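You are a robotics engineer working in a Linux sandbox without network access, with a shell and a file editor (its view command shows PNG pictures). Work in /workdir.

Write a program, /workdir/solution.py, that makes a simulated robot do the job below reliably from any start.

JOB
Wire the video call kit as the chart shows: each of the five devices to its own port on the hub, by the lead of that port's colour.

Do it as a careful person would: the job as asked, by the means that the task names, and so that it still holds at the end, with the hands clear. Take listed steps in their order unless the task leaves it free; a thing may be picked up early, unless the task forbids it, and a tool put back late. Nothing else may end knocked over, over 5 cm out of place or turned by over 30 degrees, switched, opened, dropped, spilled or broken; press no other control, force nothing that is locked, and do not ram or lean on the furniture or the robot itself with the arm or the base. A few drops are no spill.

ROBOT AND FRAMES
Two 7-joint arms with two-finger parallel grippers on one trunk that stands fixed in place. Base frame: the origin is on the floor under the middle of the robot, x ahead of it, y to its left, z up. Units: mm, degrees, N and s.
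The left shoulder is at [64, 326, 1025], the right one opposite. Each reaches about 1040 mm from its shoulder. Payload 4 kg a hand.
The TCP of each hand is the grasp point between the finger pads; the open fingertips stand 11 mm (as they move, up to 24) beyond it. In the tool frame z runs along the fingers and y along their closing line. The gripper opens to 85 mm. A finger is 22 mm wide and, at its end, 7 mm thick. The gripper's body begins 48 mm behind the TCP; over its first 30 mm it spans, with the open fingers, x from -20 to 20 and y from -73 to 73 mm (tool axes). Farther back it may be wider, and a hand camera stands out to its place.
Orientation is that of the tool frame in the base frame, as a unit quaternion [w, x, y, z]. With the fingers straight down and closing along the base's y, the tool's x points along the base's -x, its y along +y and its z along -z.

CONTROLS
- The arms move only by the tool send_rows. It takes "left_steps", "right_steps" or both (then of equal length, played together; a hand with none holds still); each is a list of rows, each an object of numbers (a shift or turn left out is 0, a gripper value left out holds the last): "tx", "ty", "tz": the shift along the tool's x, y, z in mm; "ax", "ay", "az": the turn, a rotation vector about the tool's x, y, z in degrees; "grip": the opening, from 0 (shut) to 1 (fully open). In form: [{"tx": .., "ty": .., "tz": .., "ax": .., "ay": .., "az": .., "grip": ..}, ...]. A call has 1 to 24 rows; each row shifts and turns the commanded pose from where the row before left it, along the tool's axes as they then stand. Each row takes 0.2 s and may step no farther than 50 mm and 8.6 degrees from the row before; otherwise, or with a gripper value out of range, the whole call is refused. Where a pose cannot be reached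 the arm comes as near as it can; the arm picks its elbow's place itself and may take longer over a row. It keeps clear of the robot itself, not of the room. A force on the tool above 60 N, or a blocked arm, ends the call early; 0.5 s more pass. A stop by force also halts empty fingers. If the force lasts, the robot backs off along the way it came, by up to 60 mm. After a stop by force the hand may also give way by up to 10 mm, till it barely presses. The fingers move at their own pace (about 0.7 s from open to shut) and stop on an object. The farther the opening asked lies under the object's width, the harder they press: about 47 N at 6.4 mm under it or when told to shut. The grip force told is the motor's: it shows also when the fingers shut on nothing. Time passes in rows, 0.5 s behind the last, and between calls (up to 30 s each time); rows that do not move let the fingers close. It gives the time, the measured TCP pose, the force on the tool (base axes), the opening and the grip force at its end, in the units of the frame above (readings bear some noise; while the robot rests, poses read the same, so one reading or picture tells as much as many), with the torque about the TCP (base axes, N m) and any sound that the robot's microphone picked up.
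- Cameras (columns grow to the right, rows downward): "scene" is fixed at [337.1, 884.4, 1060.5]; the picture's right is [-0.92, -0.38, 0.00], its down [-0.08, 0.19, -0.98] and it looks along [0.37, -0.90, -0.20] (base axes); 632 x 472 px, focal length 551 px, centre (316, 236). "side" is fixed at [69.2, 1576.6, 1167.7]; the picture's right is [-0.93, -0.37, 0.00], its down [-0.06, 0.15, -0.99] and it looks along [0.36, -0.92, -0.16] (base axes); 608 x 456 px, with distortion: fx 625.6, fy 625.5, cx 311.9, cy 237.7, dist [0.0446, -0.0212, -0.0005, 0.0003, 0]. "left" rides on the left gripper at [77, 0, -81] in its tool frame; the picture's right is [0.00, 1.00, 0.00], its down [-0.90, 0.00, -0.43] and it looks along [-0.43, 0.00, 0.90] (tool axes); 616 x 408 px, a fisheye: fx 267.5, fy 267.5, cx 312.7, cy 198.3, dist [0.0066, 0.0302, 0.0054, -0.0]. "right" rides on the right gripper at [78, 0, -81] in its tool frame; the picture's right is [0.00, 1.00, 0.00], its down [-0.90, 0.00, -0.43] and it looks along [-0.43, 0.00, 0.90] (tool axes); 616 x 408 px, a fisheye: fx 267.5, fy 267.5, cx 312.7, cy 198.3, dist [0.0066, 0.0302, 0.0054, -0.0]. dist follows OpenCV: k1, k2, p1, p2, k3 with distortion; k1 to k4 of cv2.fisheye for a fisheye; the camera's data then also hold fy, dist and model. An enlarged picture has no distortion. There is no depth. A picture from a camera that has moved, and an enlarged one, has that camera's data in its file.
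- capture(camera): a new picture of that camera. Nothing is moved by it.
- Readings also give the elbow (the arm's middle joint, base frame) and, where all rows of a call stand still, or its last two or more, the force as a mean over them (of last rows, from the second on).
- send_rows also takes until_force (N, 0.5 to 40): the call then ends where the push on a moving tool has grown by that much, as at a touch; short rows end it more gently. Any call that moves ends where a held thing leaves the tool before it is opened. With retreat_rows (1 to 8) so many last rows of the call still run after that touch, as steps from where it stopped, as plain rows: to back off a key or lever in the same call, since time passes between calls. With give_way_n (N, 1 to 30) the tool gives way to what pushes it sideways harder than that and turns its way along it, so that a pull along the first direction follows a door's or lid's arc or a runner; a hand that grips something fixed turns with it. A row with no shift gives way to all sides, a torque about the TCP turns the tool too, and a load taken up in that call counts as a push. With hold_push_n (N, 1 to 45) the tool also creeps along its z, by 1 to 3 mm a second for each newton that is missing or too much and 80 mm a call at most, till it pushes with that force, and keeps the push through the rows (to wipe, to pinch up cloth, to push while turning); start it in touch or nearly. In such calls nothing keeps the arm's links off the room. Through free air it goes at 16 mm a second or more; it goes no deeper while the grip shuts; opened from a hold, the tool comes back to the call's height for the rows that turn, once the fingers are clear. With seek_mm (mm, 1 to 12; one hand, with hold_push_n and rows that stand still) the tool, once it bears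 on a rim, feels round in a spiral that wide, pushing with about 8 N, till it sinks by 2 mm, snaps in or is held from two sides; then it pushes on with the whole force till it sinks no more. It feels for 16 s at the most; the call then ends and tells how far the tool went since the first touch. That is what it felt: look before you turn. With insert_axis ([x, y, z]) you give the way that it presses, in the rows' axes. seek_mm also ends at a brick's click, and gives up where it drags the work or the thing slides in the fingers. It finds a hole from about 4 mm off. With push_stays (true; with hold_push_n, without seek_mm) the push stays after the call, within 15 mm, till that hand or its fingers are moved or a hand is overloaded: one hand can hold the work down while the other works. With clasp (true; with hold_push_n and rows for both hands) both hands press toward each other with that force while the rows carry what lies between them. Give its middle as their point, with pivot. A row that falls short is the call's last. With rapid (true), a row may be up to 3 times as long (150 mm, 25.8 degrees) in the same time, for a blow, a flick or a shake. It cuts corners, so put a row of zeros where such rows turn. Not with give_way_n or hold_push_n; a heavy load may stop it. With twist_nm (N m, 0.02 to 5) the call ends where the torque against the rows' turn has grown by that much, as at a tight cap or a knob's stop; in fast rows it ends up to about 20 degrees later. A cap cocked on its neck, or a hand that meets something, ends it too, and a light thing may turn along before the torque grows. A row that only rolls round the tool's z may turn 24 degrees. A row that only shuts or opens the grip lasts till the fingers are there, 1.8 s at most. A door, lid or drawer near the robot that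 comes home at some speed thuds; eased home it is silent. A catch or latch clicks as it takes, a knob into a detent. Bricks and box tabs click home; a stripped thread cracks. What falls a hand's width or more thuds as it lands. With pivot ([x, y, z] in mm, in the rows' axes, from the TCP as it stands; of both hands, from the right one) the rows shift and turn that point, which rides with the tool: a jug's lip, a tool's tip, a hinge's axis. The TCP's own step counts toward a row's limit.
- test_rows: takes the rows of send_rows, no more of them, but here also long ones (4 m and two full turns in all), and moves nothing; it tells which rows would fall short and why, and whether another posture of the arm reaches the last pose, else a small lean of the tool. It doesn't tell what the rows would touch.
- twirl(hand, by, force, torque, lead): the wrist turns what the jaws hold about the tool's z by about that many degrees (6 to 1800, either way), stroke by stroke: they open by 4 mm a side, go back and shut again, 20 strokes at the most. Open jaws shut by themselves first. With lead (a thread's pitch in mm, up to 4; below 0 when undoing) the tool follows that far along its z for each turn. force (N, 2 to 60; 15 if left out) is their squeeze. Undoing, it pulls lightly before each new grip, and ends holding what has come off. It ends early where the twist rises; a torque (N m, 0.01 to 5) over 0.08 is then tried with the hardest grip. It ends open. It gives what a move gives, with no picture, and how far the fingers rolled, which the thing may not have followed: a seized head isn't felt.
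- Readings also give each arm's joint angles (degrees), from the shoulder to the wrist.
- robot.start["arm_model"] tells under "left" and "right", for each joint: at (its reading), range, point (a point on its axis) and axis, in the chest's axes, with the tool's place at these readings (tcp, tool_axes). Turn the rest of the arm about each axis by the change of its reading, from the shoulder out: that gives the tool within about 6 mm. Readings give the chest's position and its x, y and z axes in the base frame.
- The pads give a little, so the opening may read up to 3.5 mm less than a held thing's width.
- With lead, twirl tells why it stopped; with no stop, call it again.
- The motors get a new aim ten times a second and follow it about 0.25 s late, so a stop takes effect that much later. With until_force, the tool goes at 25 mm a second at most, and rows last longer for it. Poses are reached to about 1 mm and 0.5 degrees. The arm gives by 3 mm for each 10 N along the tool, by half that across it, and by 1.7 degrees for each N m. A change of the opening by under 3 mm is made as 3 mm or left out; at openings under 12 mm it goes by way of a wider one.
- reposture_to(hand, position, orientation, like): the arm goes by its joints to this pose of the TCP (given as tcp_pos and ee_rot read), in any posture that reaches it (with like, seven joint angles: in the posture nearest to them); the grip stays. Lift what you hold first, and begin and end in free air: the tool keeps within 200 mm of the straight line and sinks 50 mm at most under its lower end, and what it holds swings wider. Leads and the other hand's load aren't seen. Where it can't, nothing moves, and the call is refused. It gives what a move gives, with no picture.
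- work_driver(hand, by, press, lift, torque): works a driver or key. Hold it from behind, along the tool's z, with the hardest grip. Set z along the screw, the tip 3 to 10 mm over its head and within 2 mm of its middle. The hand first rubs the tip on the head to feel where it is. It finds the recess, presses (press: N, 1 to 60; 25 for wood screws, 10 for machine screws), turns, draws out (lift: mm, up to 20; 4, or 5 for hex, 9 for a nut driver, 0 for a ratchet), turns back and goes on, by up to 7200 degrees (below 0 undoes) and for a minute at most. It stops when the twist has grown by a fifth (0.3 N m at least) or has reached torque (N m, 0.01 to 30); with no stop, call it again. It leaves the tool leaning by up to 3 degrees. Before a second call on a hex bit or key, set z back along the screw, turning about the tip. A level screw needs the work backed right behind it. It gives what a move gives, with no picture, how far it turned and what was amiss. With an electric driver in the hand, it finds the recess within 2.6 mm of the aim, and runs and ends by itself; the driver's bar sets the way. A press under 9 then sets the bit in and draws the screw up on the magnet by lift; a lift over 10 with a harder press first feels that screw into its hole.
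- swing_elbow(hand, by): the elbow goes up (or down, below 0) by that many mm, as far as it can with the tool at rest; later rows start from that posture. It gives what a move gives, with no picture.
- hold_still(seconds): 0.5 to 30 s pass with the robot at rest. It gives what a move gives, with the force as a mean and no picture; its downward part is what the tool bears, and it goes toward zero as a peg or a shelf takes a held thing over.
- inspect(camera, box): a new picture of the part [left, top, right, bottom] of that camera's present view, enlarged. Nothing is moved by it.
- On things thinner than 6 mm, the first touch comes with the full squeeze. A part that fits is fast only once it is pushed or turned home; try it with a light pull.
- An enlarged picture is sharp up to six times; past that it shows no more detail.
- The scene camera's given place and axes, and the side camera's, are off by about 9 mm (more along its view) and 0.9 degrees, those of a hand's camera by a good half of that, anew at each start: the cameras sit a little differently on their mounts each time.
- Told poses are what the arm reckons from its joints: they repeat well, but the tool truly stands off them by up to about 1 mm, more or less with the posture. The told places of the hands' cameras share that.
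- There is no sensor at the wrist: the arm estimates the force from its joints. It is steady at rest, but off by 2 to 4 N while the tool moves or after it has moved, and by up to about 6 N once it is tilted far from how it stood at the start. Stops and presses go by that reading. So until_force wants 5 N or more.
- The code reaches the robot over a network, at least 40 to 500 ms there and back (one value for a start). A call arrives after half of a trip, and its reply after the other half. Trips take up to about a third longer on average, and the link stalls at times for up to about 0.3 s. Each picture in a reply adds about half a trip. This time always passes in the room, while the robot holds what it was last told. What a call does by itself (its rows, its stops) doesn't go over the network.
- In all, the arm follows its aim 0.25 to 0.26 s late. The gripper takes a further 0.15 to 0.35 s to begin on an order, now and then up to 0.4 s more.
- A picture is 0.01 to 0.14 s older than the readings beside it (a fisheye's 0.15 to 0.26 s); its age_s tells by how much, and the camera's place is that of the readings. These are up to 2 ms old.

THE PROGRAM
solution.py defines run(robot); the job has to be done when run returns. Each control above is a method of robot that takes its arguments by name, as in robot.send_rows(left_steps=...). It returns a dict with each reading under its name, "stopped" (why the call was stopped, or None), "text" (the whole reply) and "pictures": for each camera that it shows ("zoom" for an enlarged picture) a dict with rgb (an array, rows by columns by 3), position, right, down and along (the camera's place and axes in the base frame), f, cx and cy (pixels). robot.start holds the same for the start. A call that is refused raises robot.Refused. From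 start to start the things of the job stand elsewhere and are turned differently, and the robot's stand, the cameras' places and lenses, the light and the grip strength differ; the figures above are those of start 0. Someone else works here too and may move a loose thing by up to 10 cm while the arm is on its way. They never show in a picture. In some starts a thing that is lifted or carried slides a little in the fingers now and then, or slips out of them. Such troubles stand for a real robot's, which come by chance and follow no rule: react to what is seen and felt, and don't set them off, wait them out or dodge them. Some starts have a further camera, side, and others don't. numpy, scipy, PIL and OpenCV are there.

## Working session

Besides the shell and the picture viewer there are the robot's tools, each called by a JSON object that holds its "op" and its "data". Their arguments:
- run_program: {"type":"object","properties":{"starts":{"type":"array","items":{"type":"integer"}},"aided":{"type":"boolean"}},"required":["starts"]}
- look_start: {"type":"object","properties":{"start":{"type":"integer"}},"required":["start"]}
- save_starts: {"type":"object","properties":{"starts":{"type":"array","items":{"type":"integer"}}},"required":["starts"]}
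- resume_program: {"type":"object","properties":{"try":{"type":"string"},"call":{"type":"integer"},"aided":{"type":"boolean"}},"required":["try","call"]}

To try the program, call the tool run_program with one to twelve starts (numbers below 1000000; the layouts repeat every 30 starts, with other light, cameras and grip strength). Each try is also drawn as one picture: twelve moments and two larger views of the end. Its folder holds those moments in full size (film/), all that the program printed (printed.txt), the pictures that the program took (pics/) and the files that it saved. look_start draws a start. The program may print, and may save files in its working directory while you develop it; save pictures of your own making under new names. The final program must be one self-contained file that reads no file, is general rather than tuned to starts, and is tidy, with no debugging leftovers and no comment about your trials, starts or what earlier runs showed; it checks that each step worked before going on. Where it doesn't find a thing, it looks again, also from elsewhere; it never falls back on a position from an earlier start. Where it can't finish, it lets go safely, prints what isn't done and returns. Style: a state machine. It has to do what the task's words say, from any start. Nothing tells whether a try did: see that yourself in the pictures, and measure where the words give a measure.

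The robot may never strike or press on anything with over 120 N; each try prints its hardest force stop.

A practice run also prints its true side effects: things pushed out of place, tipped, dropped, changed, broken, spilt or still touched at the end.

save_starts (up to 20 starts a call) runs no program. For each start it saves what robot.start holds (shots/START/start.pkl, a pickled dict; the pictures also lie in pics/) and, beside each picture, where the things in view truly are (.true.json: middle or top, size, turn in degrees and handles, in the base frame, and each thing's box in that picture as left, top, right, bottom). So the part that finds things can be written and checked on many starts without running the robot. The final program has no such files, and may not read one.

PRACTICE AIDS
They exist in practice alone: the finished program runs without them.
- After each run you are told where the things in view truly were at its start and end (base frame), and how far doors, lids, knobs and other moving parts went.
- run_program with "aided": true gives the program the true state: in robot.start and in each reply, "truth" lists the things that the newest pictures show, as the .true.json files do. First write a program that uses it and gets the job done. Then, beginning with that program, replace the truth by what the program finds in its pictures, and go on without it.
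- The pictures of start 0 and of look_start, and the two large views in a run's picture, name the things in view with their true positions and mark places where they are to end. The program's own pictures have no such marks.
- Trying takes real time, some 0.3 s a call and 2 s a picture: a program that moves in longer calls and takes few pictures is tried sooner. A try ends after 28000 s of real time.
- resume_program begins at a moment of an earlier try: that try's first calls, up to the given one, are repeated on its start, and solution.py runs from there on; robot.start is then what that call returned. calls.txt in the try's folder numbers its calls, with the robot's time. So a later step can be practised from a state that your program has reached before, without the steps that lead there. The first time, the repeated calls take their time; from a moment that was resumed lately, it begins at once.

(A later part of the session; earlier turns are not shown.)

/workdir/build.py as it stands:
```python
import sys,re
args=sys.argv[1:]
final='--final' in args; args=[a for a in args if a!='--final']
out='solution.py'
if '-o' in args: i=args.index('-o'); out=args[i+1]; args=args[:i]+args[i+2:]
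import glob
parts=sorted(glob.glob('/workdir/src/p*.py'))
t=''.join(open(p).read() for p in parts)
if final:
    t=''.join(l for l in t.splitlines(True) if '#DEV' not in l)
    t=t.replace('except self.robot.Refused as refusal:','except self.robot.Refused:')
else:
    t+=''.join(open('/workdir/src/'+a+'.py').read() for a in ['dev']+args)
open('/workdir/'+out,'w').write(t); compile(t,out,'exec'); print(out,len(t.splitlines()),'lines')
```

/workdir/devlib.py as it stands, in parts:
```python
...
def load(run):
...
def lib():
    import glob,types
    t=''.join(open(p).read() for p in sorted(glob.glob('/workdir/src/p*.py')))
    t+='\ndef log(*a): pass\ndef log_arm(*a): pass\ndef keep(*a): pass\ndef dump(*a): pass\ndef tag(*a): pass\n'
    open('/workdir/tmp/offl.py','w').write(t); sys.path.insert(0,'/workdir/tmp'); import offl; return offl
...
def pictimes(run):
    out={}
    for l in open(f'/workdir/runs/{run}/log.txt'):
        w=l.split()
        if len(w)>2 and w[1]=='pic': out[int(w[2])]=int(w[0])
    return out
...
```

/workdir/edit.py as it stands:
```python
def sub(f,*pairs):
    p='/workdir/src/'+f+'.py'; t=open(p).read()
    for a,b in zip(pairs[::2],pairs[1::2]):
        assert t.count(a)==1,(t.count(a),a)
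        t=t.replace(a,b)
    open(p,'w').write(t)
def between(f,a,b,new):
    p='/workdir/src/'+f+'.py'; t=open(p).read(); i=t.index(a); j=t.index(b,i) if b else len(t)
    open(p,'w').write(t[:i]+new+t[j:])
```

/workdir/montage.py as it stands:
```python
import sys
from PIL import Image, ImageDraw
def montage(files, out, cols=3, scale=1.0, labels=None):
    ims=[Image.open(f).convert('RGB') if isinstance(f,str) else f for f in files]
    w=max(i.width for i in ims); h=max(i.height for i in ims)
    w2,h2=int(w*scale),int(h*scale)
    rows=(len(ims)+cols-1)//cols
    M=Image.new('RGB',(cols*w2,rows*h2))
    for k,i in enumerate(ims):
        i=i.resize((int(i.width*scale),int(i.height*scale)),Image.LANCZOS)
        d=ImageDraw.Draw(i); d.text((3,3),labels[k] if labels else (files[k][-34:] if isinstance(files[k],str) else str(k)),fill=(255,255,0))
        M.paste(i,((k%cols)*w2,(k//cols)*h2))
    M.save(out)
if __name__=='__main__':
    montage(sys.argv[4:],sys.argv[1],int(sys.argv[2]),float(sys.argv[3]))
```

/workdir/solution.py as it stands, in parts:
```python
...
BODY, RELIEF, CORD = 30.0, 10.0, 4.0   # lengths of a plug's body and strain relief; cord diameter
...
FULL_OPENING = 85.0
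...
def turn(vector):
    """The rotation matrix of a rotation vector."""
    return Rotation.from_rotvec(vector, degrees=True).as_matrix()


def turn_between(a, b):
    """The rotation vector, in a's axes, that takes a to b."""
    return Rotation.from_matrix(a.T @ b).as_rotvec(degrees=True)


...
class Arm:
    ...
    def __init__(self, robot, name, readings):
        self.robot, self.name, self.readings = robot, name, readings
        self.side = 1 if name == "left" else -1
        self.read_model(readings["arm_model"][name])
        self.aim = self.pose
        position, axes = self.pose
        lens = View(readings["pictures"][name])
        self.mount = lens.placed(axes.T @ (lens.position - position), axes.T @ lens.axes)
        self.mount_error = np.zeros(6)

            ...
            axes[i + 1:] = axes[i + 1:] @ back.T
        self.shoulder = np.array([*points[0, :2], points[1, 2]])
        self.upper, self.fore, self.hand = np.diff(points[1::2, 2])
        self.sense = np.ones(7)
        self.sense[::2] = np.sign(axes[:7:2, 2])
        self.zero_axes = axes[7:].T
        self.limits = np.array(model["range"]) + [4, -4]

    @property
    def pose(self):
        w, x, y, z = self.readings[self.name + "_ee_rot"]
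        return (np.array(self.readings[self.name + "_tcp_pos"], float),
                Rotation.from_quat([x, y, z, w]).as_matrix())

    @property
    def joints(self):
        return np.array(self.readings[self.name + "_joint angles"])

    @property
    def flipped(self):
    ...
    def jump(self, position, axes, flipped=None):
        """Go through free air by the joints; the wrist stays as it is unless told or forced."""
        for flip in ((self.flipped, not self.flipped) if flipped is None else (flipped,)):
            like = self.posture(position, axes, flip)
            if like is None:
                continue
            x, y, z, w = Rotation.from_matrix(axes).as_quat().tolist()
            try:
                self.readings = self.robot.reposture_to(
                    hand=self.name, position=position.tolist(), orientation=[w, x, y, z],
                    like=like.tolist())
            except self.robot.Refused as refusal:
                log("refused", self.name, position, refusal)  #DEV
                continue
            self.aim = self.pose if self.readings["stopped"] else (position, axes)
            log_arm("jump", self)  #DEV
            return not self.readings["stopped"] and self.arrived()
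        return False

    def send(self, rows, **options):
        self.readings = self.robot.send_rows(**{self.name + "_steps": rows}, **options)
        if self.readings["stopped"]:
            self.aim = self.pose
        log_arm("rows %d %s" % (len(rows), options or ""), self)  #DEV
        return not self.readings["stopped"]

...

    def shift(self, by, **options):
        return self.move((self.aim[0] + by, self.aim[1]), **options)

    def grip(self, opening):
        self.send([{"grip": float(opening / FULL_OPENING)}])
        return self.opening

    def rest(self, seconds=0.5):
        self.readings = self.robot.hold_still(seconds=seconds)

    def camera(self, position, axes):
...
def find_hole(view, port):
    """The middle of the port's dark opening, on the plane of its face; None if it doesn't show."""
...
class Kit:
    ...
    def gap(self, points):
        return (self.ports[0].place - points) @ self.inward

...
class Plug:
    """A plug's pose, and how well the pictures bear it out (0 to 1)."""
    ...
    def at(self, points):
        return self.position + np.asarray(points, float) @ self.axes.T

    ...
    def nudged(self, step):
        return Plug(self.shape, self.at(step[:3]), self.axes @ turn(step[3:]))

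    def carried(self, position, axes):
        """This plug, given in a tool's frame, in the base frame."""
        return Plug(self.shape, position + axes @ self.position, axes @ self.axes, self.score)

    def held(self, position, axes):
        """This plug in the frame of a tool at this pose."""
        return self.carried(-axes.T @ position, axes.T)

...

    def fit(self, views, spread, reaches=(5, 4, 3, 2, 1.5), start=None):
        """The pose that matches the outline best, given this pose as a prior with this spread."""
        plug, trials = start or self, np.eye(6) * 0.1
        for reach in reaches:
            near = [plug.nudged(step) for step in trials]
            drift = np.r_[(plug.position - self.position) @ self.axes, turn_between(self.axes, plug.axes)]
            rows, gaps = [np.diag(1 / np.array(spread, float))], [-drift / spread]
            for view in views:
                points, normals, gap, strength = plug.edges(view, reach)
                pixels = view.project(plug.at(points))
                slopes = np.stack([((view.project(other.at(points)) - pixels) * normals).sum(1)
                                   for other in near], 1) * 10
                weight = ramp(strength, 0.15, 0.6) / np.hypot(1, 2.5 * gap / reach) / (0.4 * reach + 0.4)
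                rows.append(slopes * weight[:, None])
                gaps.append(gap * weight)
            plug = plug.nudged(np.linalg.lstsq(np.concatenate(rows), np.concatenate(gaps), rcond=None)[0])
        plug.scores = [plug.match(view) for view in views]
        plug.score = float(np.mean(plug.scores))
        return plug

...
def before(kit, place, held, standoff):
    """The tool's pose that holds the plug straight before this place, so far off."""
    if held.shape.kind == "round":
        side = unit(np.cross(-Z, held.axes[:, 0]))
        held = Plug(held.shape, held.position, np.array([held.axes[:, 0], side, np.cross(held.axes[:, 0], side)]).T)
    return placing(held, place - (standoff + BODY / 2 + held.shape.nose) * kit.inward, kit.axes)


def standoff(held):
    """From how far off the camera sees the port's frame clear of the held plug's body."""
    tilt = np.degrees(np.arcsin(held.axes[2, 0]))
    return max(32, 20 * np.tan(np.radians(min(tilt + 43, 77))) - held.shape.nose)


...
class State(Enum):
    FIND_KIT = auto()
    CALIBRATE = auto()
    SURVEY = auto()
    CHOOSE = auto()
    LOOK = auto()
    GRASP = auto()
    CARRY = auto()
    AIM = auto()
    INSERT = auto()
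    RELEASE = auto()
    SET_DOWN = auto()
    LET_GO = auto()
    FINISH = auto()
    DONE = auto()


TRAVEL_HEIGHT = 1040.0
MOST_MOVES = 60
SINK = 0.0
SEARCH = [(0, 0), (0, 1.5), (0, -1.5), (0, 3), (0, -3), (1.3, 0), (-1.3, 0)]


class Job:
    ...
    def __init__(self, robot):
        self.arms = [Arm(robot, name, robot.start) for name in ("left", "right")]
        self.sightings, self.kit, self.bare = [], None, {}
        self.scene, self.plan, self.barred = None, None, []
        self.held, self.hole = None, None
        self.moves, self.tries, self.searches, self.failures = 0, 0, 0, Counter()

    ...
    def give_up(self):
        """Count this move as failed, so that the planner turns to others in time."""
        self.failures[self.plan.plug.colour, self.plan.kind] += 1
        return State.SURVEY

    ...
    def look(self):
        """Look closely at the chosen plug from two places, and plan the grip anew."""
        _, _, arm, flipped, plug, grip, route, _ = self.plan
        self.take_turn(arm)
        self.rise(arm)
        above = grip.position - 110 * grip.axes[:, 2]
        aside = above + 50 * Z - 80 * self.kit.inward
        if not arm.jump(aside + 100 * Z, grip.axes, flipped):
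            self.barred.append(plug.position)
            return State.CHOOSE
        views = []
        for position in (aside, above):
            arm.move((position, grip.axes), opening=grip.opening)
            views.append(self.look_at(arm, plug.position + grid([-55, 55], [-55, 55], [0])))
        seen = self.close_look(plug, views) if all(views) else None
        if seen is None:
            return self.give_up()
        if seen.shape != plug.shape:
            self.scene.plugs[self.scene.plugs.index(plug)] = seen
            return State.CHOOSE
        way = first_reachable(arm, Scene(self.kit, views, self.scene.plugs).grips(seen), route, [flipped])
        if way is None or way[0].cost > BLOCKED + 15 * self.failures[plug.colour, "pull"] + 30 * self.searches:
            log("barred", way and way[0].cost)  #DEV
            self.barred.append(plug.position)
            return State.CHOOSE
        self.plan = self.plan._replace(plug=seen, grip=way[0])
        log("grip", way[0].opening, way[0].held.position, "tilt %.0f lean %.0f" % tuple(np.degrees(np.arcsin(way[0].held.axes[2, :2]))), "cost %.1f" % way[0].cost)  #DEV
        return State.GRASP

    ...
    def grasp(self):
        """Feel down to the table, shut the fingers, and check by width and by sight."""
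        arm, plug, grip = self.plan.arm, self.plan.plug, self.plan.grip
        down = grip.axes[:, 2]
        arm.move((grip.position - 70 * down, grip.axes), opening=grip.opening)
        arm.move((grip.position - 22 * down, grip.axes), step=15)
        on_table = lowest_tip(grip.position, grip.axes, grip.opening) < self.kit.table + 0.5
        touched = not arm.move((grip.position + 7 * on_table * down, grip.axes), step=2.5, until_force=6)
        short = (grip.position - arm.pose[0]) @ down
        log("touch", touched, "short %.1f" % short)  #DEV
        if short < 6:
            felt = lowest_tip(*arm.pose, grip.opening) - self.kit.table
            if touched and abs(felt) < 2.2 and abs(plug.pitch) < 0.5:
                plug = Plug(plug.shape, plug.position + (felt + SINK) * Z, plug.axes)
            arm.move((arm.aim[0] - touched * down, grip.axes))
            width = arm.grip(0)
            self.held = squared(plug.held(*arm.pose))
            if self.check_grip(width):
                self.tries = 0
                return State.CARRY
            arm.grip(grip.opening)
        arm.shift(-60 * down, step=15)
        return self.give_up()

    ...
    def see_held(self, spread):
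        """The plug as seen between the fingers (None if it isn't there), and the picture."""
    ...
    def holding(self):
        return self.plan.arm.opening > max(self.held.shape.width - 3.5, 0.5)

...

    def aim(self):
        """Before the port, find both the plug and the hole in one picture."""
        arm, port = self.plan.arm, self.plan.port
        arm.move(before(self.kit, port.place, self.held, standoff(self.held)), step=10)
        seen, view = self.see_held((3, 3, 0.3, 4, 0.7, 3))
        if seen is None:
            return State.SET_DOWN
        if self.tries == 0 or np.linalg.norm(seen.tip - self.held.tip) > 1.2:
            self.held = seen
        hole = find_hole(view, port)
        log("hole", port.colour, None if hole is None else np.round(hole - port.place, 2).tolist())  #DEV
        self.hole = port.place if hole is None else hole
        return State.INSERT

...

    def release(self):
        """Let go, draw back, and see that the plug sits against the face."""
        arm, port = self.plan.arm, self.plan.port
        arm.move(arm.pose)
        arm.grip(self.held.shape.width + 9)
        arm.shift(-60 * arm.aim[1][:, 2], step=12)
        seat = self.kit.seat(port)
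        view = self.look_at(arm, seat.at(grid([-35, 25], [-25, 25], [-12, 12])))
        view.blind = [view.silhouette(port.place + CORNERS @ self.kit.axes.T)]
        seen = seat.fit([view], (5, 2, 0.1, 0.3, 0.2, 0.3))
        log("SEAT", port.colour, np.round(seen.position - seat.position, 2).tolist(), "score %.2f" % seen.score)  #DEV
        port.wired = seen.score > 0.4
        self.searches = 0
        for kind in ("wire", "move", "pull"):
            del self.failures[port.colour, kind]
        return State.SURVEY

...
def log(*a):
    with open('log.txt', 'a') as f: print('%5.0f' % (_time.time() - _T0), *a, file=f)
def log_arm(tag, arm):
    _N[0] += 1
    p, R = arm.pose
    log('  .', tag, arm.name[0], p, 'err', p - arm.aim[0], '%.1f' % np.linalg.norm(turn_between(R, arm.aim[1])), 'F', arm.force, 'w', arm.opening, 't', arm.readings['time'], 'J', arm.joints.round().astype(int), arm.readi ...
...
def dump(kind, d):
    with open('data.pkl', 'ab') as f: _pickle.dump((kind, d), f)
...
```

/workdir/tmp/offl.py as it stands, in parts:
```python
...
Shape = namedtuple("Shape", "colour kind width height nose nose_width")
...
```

```bash
cd /workdir; ./py - <<'EOF'
from edit import *
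sub('p1_base',
'''        self.robot, self.name, self.readings = robot, name, readings
''','''        self.robot, self.name, self.readings = robot, name, readings
        self.sounds = ""
''',
'''    @property
    def heard(self):
        return str(self.readings.get("heard", ""))
''','''    def note(self, reply):
        self.readings = reply
        self.sounds += str(reply.get("heard", ""))

    def heard(self, sound):
        """Whether this sound came since it was last asked for."""
        came, self.sounds = sound in self.sounds, self.sounds.replace(sound, "")
        return came
''',
'''                self.readings = self.robot.reposture_to(
                    hand=self.name, position=position.tolist(), orientation=[w, x, y, z],
                    like=like.tolist())
''','''                self.note(self.robot.reposture_to(
                    hand=self.name, position=position.tolist(), orientation=[w, x, y, z],
                    like=like.tolist()))
''',
'''        self.readings = self.robot.hold_still(seconds=seconds)
''','''        self.note(self.robot.hold_still(seconds=seconds))
''')
between('p1_base','    def send(self, rows, **options):','    def shift(self','''    def send(self, rows, aims, **options):
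        """Play rows that lead through these aims. A touch leaves the aim on the rows' line."""
        self.note(self.robot.send_rows(**{self.name + "_steps": rows}, **options))
        stopped = self.readings["stopped"]
        if not stopped:
            self.aim = aims[-1]
        elif "row's line" in stopped:
            line = [(a + share * (b - a), axes @ turn(share * turn_between(axes, next_axes)))
                    for (a, axes), (b, next_axes) in zip([self.aim, *aims], aims)
                    for share in np.linspace(0, 1, 20)]
            self.aim = min(line, key=lambda pose: np.linalg.norm(pose[0] - self.pose[0]))
        else:
            self.aim = self.pose
        log_arm("rows %d %s" % (len(rows), options or ""), self)  #DEV
        return not stopped

    def move(self, *poses, step=40.0, opening=None, **options):
        """Move along straight lines through the poses. False if the move was stopped."""
        rows, aims = [], []
        position, axes = self.aim
        for goal, goal_axes in poses:
            shift, rotation = goal - position, turn_between(axes, goal_axes)
            count = int(max(np.linalg.norm(shift) / step, np.linalg.norm(rotation) / 8)) + 1
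            for _ in range(count):
                values = (np.r_[axes.T @ shift, rotation] / count).tolist()
                rows.append(dict(zip(("tx", "ty", "tz", "ax", "ay", "az"), values)))
                position, axes = position + shift / count, axes @ turn(rotation / count)
                aims.append((position, axes))
        if opening is not None:
            rows[0]["grip"] = float(opening / FULL_OPENING)
        return all(self.send(rows[first:first + 24], aims[first:first + 24], **options)
                   for first in range(0, len(rows), 24))

    def settle(self, pose, step=10.0):
        """Move to a pose in free air, and take out what the readings then show to be amiss."""
        self.move(pose, step=step)
        for _ in range(2):
            shift, rotation = pose[0] - self.pose[0], turn_between(self.pose[1], pose[1])
            if np.linalg.norm(shift) > 0.7 or np.linalg.norm(rotation) > 0.7:
                self.move((self.aim[0] + 0.8 * shift, self.aim[1] @ turn(0.8 * rotation)))

''')
sub('p1_base','''self.send([{"grip": float(opening / FULL_OPENING)}])''','''self.send([{"grip": float(opening / FULL_OPENING)}], [self.aim])''')
sub('p3_vision','''    def fit(self, views, spread, reaches=(5, 4, 3, 2, 1.5), start=None):
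        """The pose that matches the outline best, given this pose as a prior with this spread."""
        plug, trials = start or self, np.eye(6) * 0.1
        for reach in reaches:
            near = [plug.nudged(step) for step in trials]
            drift = np.r_[(plug.position - self.position) @ self.axes, turn_between(self.axes, plug.axes)]
            rows, gaps = [np.diag(1 / np.array(spread, float))], [-drift / spread]
''','''    def fit(self, views, spread, reaches=(5, 4, 3, 2, 1.5), pivot=(0, 0, 0)):
        """The pose that matches the outline best, given this pose as a prior.

        The spread is that of the pivot's place and of the turns about it, in the plug's axes.
        """
        def drift(other):
            return np.r_[(other.at(pivot) - self.at(pivot)) @ self.axes, turn_between(self.axes, other.axes)] / spread

        plug = self
        for reach in reaches:
            near = [plug.nudged(step) for step in np.eye(6) * 0.1]
            rows, gaps = [np.array([drift(other) - drift(plug) for other in near]).T * 10], [-drift(plug)]
''')
sub('p5_job','''    AIM = auto()
    INSERT = auto()
''','''    AIM = auto()
    ENTER = auto()
    PRESS = auto()
    BACK_OFF = auto()
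''','''SINK = 0.0
SEARCH = [(0, 0), (0, 1.5), (0, -1.5), (0, 3), (0, -3), (1.3, 0), (-1.3, 0)]
''','''SEARCH = [(0, 0), (0, 0), (2.5, 4), (-2.5, -4), (0, 7), (0, -7)]   # mm higher and degrees of roll
''','(felt + SINK) * Z','felt * Z',
'self.held, self.hole = None, None','self.held, self.hole = None, None',
'''        aside = above + 50 * Z - 80 * self.kit.inward
        if not arm.jump(aside + 100 * Z, grip.axes, flipped):
            self.barred.append(plug.position)
            return State.CHOOSE
        views = []
        for position in (aside, above):
''','''        across = grip.axes[:, 1] * -np.sign(grip.axes[:, 1] @ self.kit.inward)
        aside = above + 45 * Z + 110 * across
        if not arm.jump(aside + 100 * Z, grip.axes, flipped):
            self.barred.append(plug.position)
            return State.CHOOSE
        views = []
        for position in (aside, above):
''')
between('p5_job','    def aim(self):','    def release(self):','''    def nose_at(self, point, rotation=(0, 0, 0)):
        """The tool's pose with the held plug's tip at this point, turned about it from straight."""
        position, axes = before(self.kit, point, self.held, 0)
        swing = turn(self.kit.axes @ rotation)
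        return point + swing @ (position - point), swing @ axes

    def tip(self):
        return self.held.carried(*self.plan.arm.pose).tip

    def depth(self):
        return -self.kit.gap(self.tip())

    def aim(self):
        """Find the plug and the hole in one picture; a touch beside the hole tells the tip's distance."""
        arm, port, inward = self.plan.arm, self.plan.port, self.kit.inward
        arm.move(self.nose_at(port.place - standoff(self.held) * inward), step=10)
        pose = arm.pose
        seen, view = self.see_held((3, 3, 1, 4, 2, 3))
        if seen is None:
            return State.SET_DOWN
        hole = find_hole(view, port)
        self.held, self.hole = seen, port.place if hole is None else hole
        beside = self.hole + 7 * self.kit.axes[:, 1]
        arm.move(self.nose_at(beside - 12 * inward), step=10)
        arm.move(self.nose_at(beside + 24 * inward), step=1.5, until_force=7)
        short = self.depth() - GIVE
        arm.shift(-8 * inward, step=4)
        seen = self.held.carried(*pose)
        ray = seen.tip - view.position
        moved = Plug(seen.shape, seen.position - short * ray / (ray @ inward), seen.axes)
        gauged = moved.fit([view], (0.1, 1, 3, 3, 4, 2), (2, 1.5, 1.5), (BODY / 2 + seen.shape.nose) * X)
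        log("gauge", port.colour, "short %.1f" % short, "hole", None if hole is None else np.round(hole - port.place, 2).tolist(), "tip", (gauged.tip - seen.tip).round(1), "turn", turn_between(seen.axes, gauged.axes).round(1), "score %.2f" % gauged.score)  #DEV
        dump("gauged", dict(shape=tuple(seen.shape), position=gauged.position, axes=gauged.axes))  #DEV
        if abs(short) > 10:
            return State.BACK_OFF
        self.held = gauged.held(*pose)
        return State.ENTER

    def enter(self):
        """Touch the hole lightly; the nose has found it if it gets deeper than the face."""
        arm, inward = self.plan.arm, self.kit.inward
        higher, roll = SEARCH[self.tries]
        self.held = self.held.nudged(np.array([0, 0, 0, roll, 0, 0]))
        arm.settle(self.nose_at(self.hole + higher * Z - 4 * inward), step=5)
        arm.heard("snap")
        arm.shift((self.held.shape.nose + 12) * inward, step=1.5, until_force=8)
        log("ENTER", self.held.colour, self.tries, "depth %.1f" % self.depth(), "off", np.round(self.tip() - self.hole, 1)[1:], arm.force)  #DEV
        return State.PRESS if self.depth() > GIVE + 0.6 else State.BACK_OFF

    def press(self):
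        """Push harder and harder till the plug snaps home, rocking it and keeping it straight."""
        arm, inward = self.plan.arm, self.kit.inward
        point, straighten, idle = self.tip(), np.zeros(3), arm.force @ inward + 2.5
        for number in range(14):
            if arm.heard("snap"):
                return State.RELEASE
            push = idle - arm.force @ inward
            if push > 48 or self.depth() > self.held.shape.nose + 12 or not self.holding():
                break
            point = point + (5 if push < 38 else 2.5) * inward
            rocking = [np.array([5, 0, 0]), np.array([0, 4, 0]), np.array([4, 0, 3])][number % 3] * (number > 0)
            arm.move(*(self.nose_at(point, straighten + share * rocking) for share in (1, 1, -1, -1, 0, 0)), step=8)
            askew = self.kit.axes.T @ arm.pose[1] @ turn_between(arm.pose[1], self.nose_at(point)[1])
            straighten = np.clip(straighten + askew, -6, 6)
            log("PRESS", self.held.colour, number, "depth %.1f" % self.depth(), "off", np.round(self.tip() - self.hole, 1)[1:], "askew", askew, arm.force, arm.sounds)  #DEV
        return State.BACK_OFF

    def back_off(self):
        """Ease the push, at which a plug may still snap home; else draw it out and try again."""
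        arm = self.plan.arm
        arm.move(self.nose_at(self.tip() - 2 * self.kit.inward), step=4)
        if arm.heard("snap"):
            return State.RELEASE
        arm.shift(-(max(self.depth(), 0) + 8) * self.kit.inward, step=4)
        if not self.holding():
            return self.give_up()
        self.tries += 1
        return State.AIM if self.tries < len(SEARCH) else State.SET_DOWN

''')
sub('p5_job','MOST_MOVES = 60\n','MOST_MOVES = 60\nGIVE = 0.4       # by which the hand yields, unseen by its readings, at a light touch\n')
sub('p5_job','''        arm.move(arm.pose)
        arm.grip(self.held.shape.width + 9)''','''        arm.move(self.nose_at(self.tip() - 2 * self.kit.inward), step=4)
        arm.grip(self.held.shape.width + 9)''')
EOF
cat > src/x_inject.py <<'EOF'

class Inject(Job):
    done = set(); trial = 0
    ERR = [(0,0,0,0,0), (0,0,5,0,0), (0,0,-5,0,0), (0,0,0,5,0), (0,0,0,-5,0), (1,1,3,3,2), (-1,-1,-3,-3,-2)]
    def enter(self):
        if self.tries == 0 and self.held.colour not in self.done:
            y, z, r, p, w = self.ERR[self.trial]
            self.true = self.held; tip = self.held.tip
            h = self.held.nudged(np.array([0, 0, 0, r, p, w], float))
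            self.held = Plug(h.shape, h.position + tip - h.tip + self.held.axes @ [0, y, z], h.axes)
            log('TRIAL', self.held.colour, self.trial, self.ERR[self.trial])
        return super().enter()
    def release(self):
        arm = self.plan.arm
        log('HOME', self.held.colour, self.tries)
        if self.held.colour in self.done: return super().release()
        self.trial += 1
        if self.trial == len(self.ERR):
            self.trial = 0; self.done.add(self.held.colour); return super().release()
        arm.move(self.nose_at(self.tip() - 2 * self.kit.inward), step=4)
        arm.heard('pop')
        for i in range(8):
            arm.shift(-6 * self.kit.inward, step=3)
            if arm.heard('pop'): break
        log('PULLED', i, arm.force)
        self.held = self.true; self.tries = 0
        arm.move(self.nose_at(self.hole - 25 * self.kit.inward), step=6)
        if not self.holding():
            self.trial = 0; self.done.add(self.held.colour); return self.give_up()
        return State.AIM
    def set_down(self):
        self.trial = 0; self.done.add(self.held.colour); return super().set_down()
    def choose(self):
        if max(arm.readings["time"] for arm in self.arms) > 1700: return State.FINISH
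        return super().choose()
def run(robot): Inject(robot).run()
EOF
python3 build.py x_inject; ./py -m pyflakes solution.py 2>&1 | head
```

```text
solution.py 1632 lines
python3.13: No module named pyflakes
```

{"op": "run_program", "data": {"starts": [332,336,342,335], "aided": true}}

```text
start 332: the program ran to its end; ended at 1955 s after 865 calls; force stops 0; side effects: none; picture: runs/018_start332/film.png
truly, at the start (base frame, mm): blue lead middle [667.0, 171.0, 742.0]; blue plug middle [638.0, 301.0, 745.0], turned 10.0 degrees; blue plug middle [682.0, 309.0, 745.0], turned 10.0 degrees; yellow lead middle [626.0, -281.0, 743.0]; yellow plug middle [588.0, -182.0, 747.0], turned 9.0 degrees; yellow plug middle [631.0, -175.0, 747.0], turned 9.0 degrees; green lead middle [588.0, -14.0, 743.0]; green plug middle [571.0, 102.0, 747.0], turned 4.0 degrees; green plug middle [615.0, 105.0, 747.0], turned 4.0 degrees; red lead middle [546.0, 348.0, 743.0]; red plug middle [584.0, 467.0, 746.0], turned -28.0 degrees; red plug middle [622.0, 446.0, 746.0], turned -28.0 degrees; white lead middle [678.0, -217.0, 773.0]; white plug middle [621.0, -81.0, 746.0], turned 17.0 degrees; white plug middle [663.0, -68.0, 746.0], turned 17.0 degrees
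truly, at the end (base frame, mm): blue lead middle [580.0, 296.0, 760.0]; blue plug middle [689.0, 154.0, 781.0], turned 89.0 degrees; blue plug middle [689.0, 449.0, 782.0], turned 93.0 degrees; yellow lead middle [532.0, 185.0, 745.0]; yellow plug middle [557.0, 286.0, 747.0], turned -19.0 degrees; yellow plug middle [594.0, 273.0, 748.0], turned -27.0 degrees; green lead middle [585.0, 14.0, 761.0]; green plug middle [690.0, 109.0, 782.0], turned -89.0 degrees; green plug middle [690.0, -90.0, 782.0], turned -91.0 degrees; red lead middle [535.0, -7.0, 752.0]; red plug middle [692.0, 21.0, 782.0], turned -89.0 degrees; red plug middle [560.0, -154.0, 746.0], turned -145.0 degrees; white lead middle [682.0, -214.0, 772.0]; white plug middle [636.0, -77.0, 746.0], turned 23.0 degrees; white plug middle [663.0, -68.0, 746.0], turned 17.0 degrees
Not done: 1 of the red lead's plugs are not in their ports.
Not done: 2 of the yellow lead's plugs are not in their ports.
Not done: 2 of the white lead's plugs are not in their ports.

start 336: the program ran to its end; ended at 1719 s after 853 calls; force stops 0; side effects: none; picture: runs/018_start336/film.png
truly, at the start (base frame, mm): blue lead middle [630.0, 174.0, 743.0]; blue plug middle [613.0, 292.0, 745.0], turned -15.0 degrees; blue plug middle [655.0, 281.0, 745.0], turned -15.0 degrees; yellow lead middle [597.0, -197.0, 743.0]; yellow plug middle [544.0, -104.0, 747.0], turned 18.0 degrees; yellow plug middle [586.0, -91.0, 747.0], turned 18.0 degrees; green lead middle [548.0, -21.0, 743.0]; green plug middle [523.0, 69.0, 747.0], turned -12.0 degrees; green plug middle [566.0, 59.0, 747.0], turned -12.0 degrees; red lead middle [590.0, 340.0, 743.0]; red plug middle [626.0, 458.0, 746.0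], turned -24.0 degrees; red plug middle [666.0, 440.0, 746.0], turned -24.0 degrees; white lead middle [637.0, -75.0, 743.0]; white plug middle [641.0, 88.0, 746.0], turned -22.0 degrees; white plug middle [682.0, 72.0, 746.0], turned -22.0 degrees
truly, at the end (base frame, mm): blue lead middle [554.0, 361.0, 750.0]; blue plug middle [689.0, 450.0, 782.0], turned -92.0 degrees; blue plug middle [623.0, 223.0, 745.0], turned -173.0 degrees; yellow lead middle [597.0, -197.0, 743.0]; yellow plug middle [544.0, -104.0, 747.0], turned 18.0 degrees; yellow plug middle [585.0, -91.0, 747.0], turned 17.0 degrees; green lead middle [602.0, -8.0, 765.0]; green plug middle [691.0, 109.0, 782.0], turned -89.0 degrees; green plug middle [691.0, -90.0, 782.0], turned -91.0 degrees; red lead middle [590.0, 340.0, 743.0]; red plug middle [626.0, 458.0, 746.0], turned -24.0 degrees; red plug middle [666.0, 440.0, 746.0], turned -24.0 degrees; white lead middle [573.0, -143.0, 759.0]; white plug middle [688.0, 64.0, 782.0], turned -85.0 degrees; white plug middle [689.0, -335.0, 782.0], turned -90.0 degrees
Not done: 2 of the red lead's plugs are not in their ports.
Not done: 1 of the blue lead's plugs are not in their ports.
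Not done: 2 of the yellow lead's plugs are not in their ports.

start 342: the program ran to its end; ended at 1778 s after 785 calls; force stops 0; side effects: none; picture: runs/018_start342/film.png
truly, at the start (base frame, mm): blue lead middle [639.0, 277.0, 742.0]; blue plug middle [639.0, 417.0, 745.0], turned -18.0 degrees; blue plug middle [681.0, 403.0, 745.0], turned -19.0 degrees; yellow lead middle [535.0, -149.0, 743.0]; yellow plug middle [543.0, -42.0, 747.0], turned -16.0 degrees; yellow plug middle [585.0, -54.0, 747.0], turned -16.0 degrees; green lead middle [572.0, 71.0, 743.0]; green plug middle [556.0, 190.0, 747.0], turned -2.0 degrees; green plug middle [600.0, 188.0, 747.0], turned -5.0 degrees; red lead middle [643.0, 473.0, 743.0]; red plug middle [647.0, 565.0, 746.0], turned 29.0 degrees; red plug middle [685.0, 586.0, 746.0], turned 28.0 degrees; white lead middle [641.0, -53.0, 742.0]; white plug middle [611.0, 103.0, 746.0], turned 2.0 degrees; white plug middle [653.0, 106.0, 746.0], turned 4.0 degrees
truly, at the end (base frame, mm): blue lead middle [640.0, 277.0, 742.0]; blue plug middle [639.0, 417.0, 745.0], turned -19.0 degrees; blue plug middle [681.0, 403.0, 745.0], turned -18.0 degrees; yellow lead middle [592.0, 356.0, 762.0]; yellow plug middle [691.0, 417.0, 782.0], turned -89.0 degrees; yellow plug middle [691.0, 297.0, 782.0], turned -89.0 degrees; green lead middle [587.0, 97.0, 770.0]; green plug middle [691.0, 10.0, 782.0], turned 89.0 degrees; green plug middle [690.0, 209.0, 782.0], turned -89.0 degrees; red lead middle [565.0, -116.0, 746.0]; red plug middle [596.0, -35.0, 747.0], turned -5.0 degrees; red plug middle [611.0, 9.0, 746.0], turned 21.0 degrees; white lead middle [588.0, -37.0, 763.0]; white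 plug middle [688.0, -234.0, 782.0], turned -93.0 degrees; white plug middle [690.0, 166.0, 782.0], turned 90.0 degrees
Not done: 2 of the red lead's plugs are not in their ports.
Not done: 2 of the blue lead's plugs are not in their ports.

start 335: the program ran to its end; ended at 1803 s after 898 calls; force stops 0; side effects: none; picture: runs/018_start335/film.png
truly, at the start (base frame, mm): blue lead middle [620.0, 220.0, 742.0]; blue plug middle [603.0, 357.0, 745.0], turned -2.0 degrees; blue plug middle [647.0, 355.0, 745.0], turned -2.0 degrees; yellow lead middle [556.0, -243.0, 743.0]; yellow plug middle [544.0, -136.0, 747.0], turned -6.0 degrees; yellow plug middle [588.0, -141.0, 747.0], turned -6.0 degrees; green lead middle [616.0, -24.0, 743.0]; green plug middle [575.0, 89.0, 747.0], turned 9.0 degrees; green plug middle [619.0, 96.0, 747.0], turned 9.0 degrees; red lead middle [577.0, 390.0, 743.0]; red plug middle [607.0, 510.0, 746.0], turned -21.0 degrees; red plug middle [648.0, 494.0, 746.0], turned -21.0 degrees; white lead middle [630.0, -193.0, 743.0]; white plug middle [620.0, -34.0, 747.0], turned -4.0 degrees; white plug middle [663.0, -36.0, 746.0], turned -4.0 degrees
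truly, at the end (base frame, mm): blue lead middle [620.0, 304.0, 758.0]; blue plug middle [689.0, 154.0, 782.0], turned -92.0 degrees; blue plug middle [688.0, 448.0, 781.0], turned -85.0 degrees; yellow lead middle [610.0, 281.0, 775.0]; yellow plug middle [691.0, 317.0, 782.0], turned -89.0 degrees; yellow plug middle [691.0, 198.0, 782.0], turned 90.0 degrees; green lead middle [579.0, 76.0, 753.0]; green plug middle [569.0, 199.0, 747.0], turned -18.0 degrees; green plug middle [691.0, 110.0, 782.0], turned -90.0 degrees; red lead middle [575.0, 390.0, 743.0]; red plug middle [607.0, 510.0, 746.0], turned -21.0 degrees; red plug middle [648.0, 493.0, 746.0], turned -21.0 degrees; white lead middle [600.0, -161.0, 742.0]; white plug middle [567.0, 22.0, 746.0], turned 7.0 degrees; white plug middle [663.0, -37.0, 746.0], turned 1.0 degrees
Not done: 2 of the red lead's plugs are not in their ports.
Not done: 1 of the green lead's plugs are not in their ports.
Not done: 2 of the white lead's plugs are not in their ports.
```

```bash
cd /workdir; cat > tmp/inj.py <<'EOF'
import re,sys,glob,numpy as np
for f in sorted(glob.glob('/workdir/runs/%s*/log.txt'%sys.argv[1])):
    print('\n'+f[14:26],end=''); n=0;F=0
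    for l in open(f):
        w=l.split()
        if len(w)<2: continue
        if w[1]=='width': print('\n ',w[0],'w',w[2],end=' ')
        if w[1]=='TRIAL': print('|%s%s:'%(w[2][0],w[3]),end='')
        if w[1]=='gauge': print(' g%s'%w[4],end='')
        if w[1]=='ENTER': print(' e%.0f'%float(w[5]),end=''); n=0;F=0
        if w[1]=='PRESS': n+=1; F=max(F,-float(re.findall(r'\[\s*(\S+)',l)[-1]))
        if w[1]=='==' and w[2] in('RELEASE','BACK_OFF'): print(' p%d/%.0f%s'%(n,F,'*' if w[2]=='RELEASE' else ' X'),end=''); n=0;F=0
        if w[1] in('LOST','STOPPED','lay','SEAT'): print(' '+w[1],end='')
EOF
./py tmp/inj.py 018
```

```text
018_start332
  179 w 16.0  g1.2|g0: e7 p2/9* g1.0|g1: e2 p4/16* g0.3|g2: e3 p5/23* g2.6|g3: e3 p4/17* g4.5|g4: e3 p4/12* g-0.2|g5: e2 p6/34* g4.5|g6: e0 p0/0 X g3.7 e2 p3/9* SEAT
  632 w 16.0  g0.9 e2 p3/6* SEAT
  787 w 0.0 
  842 w 17.6  g1.6|b0: e0 p0/0 X g0.4 e0 p0/0 X g-0.1 e0 p0/0 X g-0.0 e0 p0/0 X g0.9 e0 p0/0 X g-0.1 e0 p0/0 X lay
  1214 w 16.8  g0.8 e0 p0/0 X g0.2 e0 p0/0 X g-0.1 e1 p0/0 X g-0.1 e0 p0/0 X g0.1 e1 p0/0 X g-0.8 e1 p0/0 X lay
  1511 w 17.2  g1.0 e1 p0/0 X g-0.4 e2 p3/12* SEAT
  1667 w 2.8 
  1763 w 17.2  g-0.1 e4 p2/6* SEAT
  1875 w 16.0  g1.9|y0: e2 p4/13* g2.5|y1: e1 p14/22 X g-16.7 p0/0 X g-14.3 p0/0 X g-14.6 p0/0 X g-13.3 p0/0 X g-13.5 p0/0 X lay
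  2305 w 12.0  g0.1|r0: e2 p4/12* g0.1|r1: e8 p2/10* g0.8|r2: e2 p4/11* g-0.3|r3: e2 p4/13* g0.5|r4: e5 p3/9* g0.7|r5: e2 p4/12* g0.4|r6: e7 p3/10* SEAT
018_start335
  181 w 17.2  g1.8|b0: e1 p0/0 X g-0.4 e1 p3/13* g-0.5|b1: e0 p0/0 X g-0.1 e3 p3/18* g1.1|b2: e1 p3/19* g0.2|b3: e3 p4/23* g2.5|b4: e-0 p0/0 X g2.7 e2 p2/8* g0.5|b5: e1 p4/20* g2.1|b6: e1 p0/0 X g2.8 e0 p0/0 X g-0.4 e1 p0/0 X g0.6 e0 p0/0 X g-0.8 e0 p0/0 X g0.9 e1 p0/0 X lay
  838 w 16.0  g-3.2|g0: e2 p4/16* g2.0|g1: e2 p6/26* g2.4|g2: e2 p6/26* g3.3|g3: e3 p5/24* g2.4|g4: e3 p5/26* g1.9|g5: e2 p11/46 X lay
  1328 w 16.8  g1.2 e3 p3/15* SEAT
  1472 w 3.2 
  1594 w 16.0  LOST
  1674 w 3.2 
  1770 w 16.8  g2.2 e1 p2/10* SEAT
  1898 w 16.0  g0.2|y0: e9 p2/12* g-0.0|y1: e3 p4/22* g-0.8|y2: e3 p3/20* g1.3|y3: e3 p3/10* g2.1|y4: e5 p4/16* g1.2|y5: e2 p11/49 X g-10.0 e4 p3/7* g-8.0|y6: e4 p4/15* SEAT
  2375 w 16.0  g0.6 e8 p2/8* SEAT
  2468 w 16.8  g-0.7 e3 p14/41 X g-0.7 e7 p4/19* SEAT
018_start336
  178 w 20.7  g-0.5|w0: e3 p3/18* g-0.4|w1: e2 p3/22* g-0.3|w2: e2 p3/21* g1.5|w3: e3 p4/24* g1.7|w4: e0 p0/0 X g2.0 e1 p0/0 X g0.6 e1 p0/0 X g0.3 e0 p0/0 X g-0.8 e2 p6/27* g1.6|w5: e1 p0/0 X g-2.7 e1 p0/0 X g0.3 e-5 p0/0 X g-0.9 e1 p0/0 X g0.3 e-2 p0/0 X g-0.1 e2 p3/15* g0.2|w6: e3 p4/21* SEAT
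  1210 w 20.7  g0.5 e3 p3/17* SEAT
  1324 w 16.0  g0.7|g0: e3 p4/21* g0.7|g1: e3 p6/30* g2.6|g2: e3 p13/49 X g3.3 e4 p11/51 X g7.2 e6 p3/14* lay
  1739 w 16.0  g0.2 e4 p3/15* SEAT
  1845 w 16.0  g0.4 e6 p3/16* SEAT
  1956 w 17.6  g1.4|b0: e3 p3/21* g-0.5|b1: e3 p3/20* g-0.3|b2: e3 p3/15* g-0.1|b3: e3 p2/14* g1.3|b4: e1 p3/16* g-0.2|b5: e1 p3/18* g0.3|b6: e1 p0/0 X g2.0 e0 p0/0 X g0.1 e1 p0/0 X g-0.0 e0 p0/0 X g0.3 e0 p0/0 X g0.8 e0 p0/0 X lay
  2425 w 17.1  g-0.2 e0 p0/0 X g-0.2 e0 p0/0 X g0.2 e1 p0/0 X g-0.3 e0 p0/0 X g-0.3 e0 p0/0 X g0.2 e1 p4/22* SEAT
018_start342
  193 w 16.0  g1.1|g0: e8 p2/12* g0.1|g1: e3 p4/21* g0.7|g2: e3 p4/20* g2.0|g3: e3 p4/18* g3.0|g4: e6 p3/13* g-0.5|g5: e2 p8/50 X g-12.7 p0/0 X g-10.8 p0/0 X g-11.2 p0/0 X g-11.3 p0/0 X g-10.7 p0/0 X lay
  679 w 16.0  g1.2|y0: e8 p2/8* g1.0|y1: e3 p4/19* g1.2|y2: e3 p4/19* g1.0|y3: e3 p3/11* g2.1|y4: e7 p3/10* g-0.0|y5: e0 p0/0 X g-3.4 e3 p3/10* g1.2|y6: e3 p3/11* SEAT
  1116 w 16.0  g1.0 e6 p3/11* SEAT
  1227 w 16.0  g-0.1 e6 p3/15* SEAT
  1396 w 16.0  g0.7 e4 p3/11* SEAT
  1529 w 0.0 
  1577 w 21.6  g0.7|w0: e2 p4/20* g2.6|w1: e0 p0/0 X g-1.8 e2 p4/22* g0.4|w2: e0 p0/0 X g0.9 e1 p0/0 X g-0.6 e1 p4/18* g-0.2|w3: e3 p5/29* g2.4|w4: e2 p5/28* g2.4|w5: e2 p5/29* g2.4|w6: e0 p0/0 X g1.8 e1 p4/21* SEAT
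  2134 w 20.8  g1.9 e3 p3/16* SEAT
  2288 w 12.0  STOPPED lay
```

```bash
cd /workdir; W=150 ./lg 018_start332 830 1100 | grep -vE "^ *[0-9]+ ==|plan"; W=150 ./lg 018_start336 2400 2640 | grep -E "gauge|ENTER|PRESS"; ./py - <<'EOF'
from devlib import *
S=lib()
for run,t0,t1 in(('018_start332',830,1100),('018_start336',2400,2640)):
  D=load(run); T=pictimes(run)
  for k,d in D:
    if k=='pic': last=d
    if k=='gauged' and t0<T[last['n']]<t1:
        e=S.Plug(S.Shape(*d['shape']),d['position'],d['axes']); mid=e.at([(e.shape.nose-10)/2,0,0])
        t=min([t for t in last['truth'] if t['name']==e.colour+' plug'],key=lambda t:np.linalg.norm(t['centre']-mid))
        print(T[last['n']],t['centre']-mid,'est pitch %.1f yaw %.1f roll %.1f'%(e.pitch,e.yaw,np.degrees(np.arcsin(e.axes[2,1]))),t['tilt'],t['yaw'],t['foot_top_z'])
EOF
```

```text
 835 close flat [637.6 301.6 746. ] yaw 99.0 pitch -1.6 roll -1.8 [[1.0, 1.0], [0.82, 0.8]]
 835 grip 29 [-1.9 0. 24.5] tilt 15 lean -7 cost 4.1
 840 touch True short -1.8
 842 width 17.6
 844 held blue [1.5, 0.1, 0.0, -0.2, -0.0, 1.0] tip [1.5 0.5 0. ] score 1.00 w 17.6
 934 held blue [-0.6, -0.2, 0.3, 0.5, -1.5, -0.2] tip [-0.6 -0.2 1. ] score 0.74 w 17.6
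 945 gauge blue short 1.6 hole [0.0, -0.6, -0.13] tip [-1.6 0.2 0.9] turn [ 0.2 1.2 -0.2] score 0.87
 945 TRIAL blue 0 (0, 0, 0, 0, 0)
 953 ENTER blue 0 depth 0.4 off [ 0.8 -0.2] [-1. -1.6 -0.9]
 962 held blue [0.3, 0.1, -0.2, -0.1, 0.3, -0.4] tip [ 0.3 -0.1 -0.3] score 0.90 w 17.6
 974 gauge blue short 0.4 hole [0.0, -0.17, -0.28] tip [-0.4 0.1 0.2] turn [-0.1 0.6 -0.1] score 0.89
 982 ENTER blue 1 depth 0.3 off [0.4 0.3] [ 1.6 -1.3 1. ]
 991 held blue [0.3, -0.5, -0.1, -0.5, -0.0, 0.2] tip [ 0.3 -0.4 -0.1] score 0.93 w 17.6
 1003 gauge blue short -0.1 hole [0.0, -0.55, -0.11] tip [ 0.1 -0.1 -0. ] turn [-0.2 -0.2 -0. ] score 0.93
 1011 ENTER blue 2 depth 0.5 off [0.3 3. ] [ 0.4 -0.9 -1.8]
 1018 held blue [-0.1, 0.1, -0.2, -1.2, -0.1, -0.3] tip [-0.1 -0. -0.1] score 0.93 w 17.2
 1030 gauge blue short -0.0 hole [0.0, -0.41, -0.06] tip [0. 0. 0.] turn [-0.6 -0.1 0. ] score 0.94
 1038 ENTER blue 3 depth 0.4 off [ 0.2 -2.8] [ 0.2 -3.3 0.6]
 1047 held blue [0.8, -0.1, 0.1, 0.2, -0.3, -0.1] tip [ 0.8 -0.1 0.2] score 0.92 w 17.2
 1058 gauge blue short 0.9 hole [0.0, -0.54, -0.26] tip [-0.9 0.1 0.6] turn [ 0. 0.6 -0.1] score 0.90
 1069 ENTER blue 4 depth 0.4 off [-0.1 -0.7] [ 0.4 -1.2 -0.4]
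 1078 held blue [-0.4, -0.3, -0.2, -1.7, -0.0, 0.1] tip [-0.4 -0.2 -0.2] score 0.94 w 17.2
 1090 gauge blue short -0.1 hole [0.0, -0.38, -0.16] tip [ 0.1 0. -0.1] turn [-0.7 -0.2 0.1] score 0.94
 1098 ENTER blue 5 depth 0.3 off [0.5 0.4] [ 0.9 -1.6 0.7]
 2461 gauge blue short -0.2 hole [0.0, 0.19, -0.32] tip [0.2 0.1 0.8] turn [-0.1 -2.1 0.1] score 0.89
 2461 == ENTER
 2465 ENTER blue 0 depth 0.2 off [0.2 2.1] [ 0.3 -3.6 3.4]
 2479 gauge blue short -0.2 hole [0.0, 0.25, -0.69] tip [0.2 0.1 0.1] turn [ 0.2 -0.7 0.1] score 0.93
 2479 == ENTER
 2484 ENTER blue 1 depth 0.4 off [0.3 0. ] [-2.2 -2.8 1.4]
 2499 gauge blue short 0.2 hole [0.0, -0.29, -0.71] tip [-0.2 0. 0.1] turn [0.1 0. 0.1] score 0.92
 2499 == ENTER
 2503 ENTER blue 2 depth 0.7 off [-0.9 2.8] [-2.3 -1.4 -0.2]
 2516 gauge blue short -0.3 hole [0.0, 0.0, -0.42] tip [ 0.3 0.1 -0.1] turn [-0.7 -0.6 0.2] score 0.92
 2516 == ENTER
 2521 ENTER blue 3 depth 0.4 off [ 0.4 -3.4] [-3.1 -2.7 2.5]
 2536 gauge blue short -0.3 hole [0.0, -0.2, -0.93] tip [ 0.3 -0.1 -0.2] turn [ 0.4 -0.2 -0.1] score 0.92
 2536 == ENTER
 2544 ENTER blue 4 depth 0.2 off [-0.6 -1. ] [ 0.5 -1.1 0.8]
 2556 gauge blue short 0.2 hole [0.0, 0.45, -1.24] tip [-0.2 -0. 0.1] turn [-1. 0.2 -0.1] score 0.90
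 2556 == ENTER
 2565 ENTER blue 5 depth 1.1 off [0.1 1.8] [-1.2 -1.7 -0.1]
 2565 == PRESS
 2567 PRESS blue 0 depth 2.4 off [1.1 3. ] askew [-0.3 -0.3 -0.1] [-6.3 -1.9 1.5] thud
 2570 PRESS blue 1 depth 3.0 off [1. 2.7] askew [ 0.3 -0.7 -0.4] [-18.1 -1.9 4.7] thud
 2573 PRESS blue 2 depth 5.4 off [1.3 2.1] askew [ 0.4 -0.3 0.3] [-22.3 1.3 5.9] thud
 2576 PRESS blue 3 depth 10.4 off [1.5 0.4] askew [-0. 0.1 -0.3] [-22. 0.1 4.6] thudsnap
934 [ 0.6  1.6 -0.6] est pitch 5.8 yaw -0.2 roll 2.0 90 -90.0 [778.0, 789.0]
961 [ 0.3  1.1 -1.5] est pitch -1.0 yaw -0.3 roll -0.0 84 -90.0 [774.0, 791.0]
991 [ 0.5  1.1 -0.9] est pitch 0.2 yaw 0.2 roll -0.5 85 -89.0 [774.0, 790.0]
1018 [-0.3  1.5 -1.1] est pitch 0.3 yaw -0.3 roll -1.5 85 -90.0 [774.0, 791.0]
1046 [-0.   1.1 -1.1] est pitch -0.4 yaw -0.4 roll 0.2 85 -89.0 [775.0, 791.0]
1078 [ 0.5  0.6 -1.2] est pitch 0.3 yaw -0.1 roll -2.4 85 -89.0 [773.0, 791.0]
2452 [-1.1 -1.  -0.8] est pitch 4.2 yaw 0.8 roll 0.3 90 -90.0 [777.0, 788.0]
2471 [-1.3 -0.9 -0.8] est pitch 1.6 yaw 0.4 roll 0.1 87 -91.0 [775.0, 789.0]
2489 [-1.3 -1.3 -0.8] est pitch 0.2 yaw 0.5 roll -0.0 85 -91.0 [775.0, 790.0]
2509 [-1.3 -1.8  0. ] est pitch 0.6 yaw 0.4 roll -2.3 85 -92.0 [774.0, 790.0]
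2527 [-1.7 -1.7  0.3] est pitch -0.2 yaw -0.3 roll 1.5 84 -92.0 [774.0, 791.0]
2549 [-1.5 -1.4 -0.3] est pitch -0.0 yaw -0.8 roll -3.2 85 -93.0 [775.0, 793.0]
```

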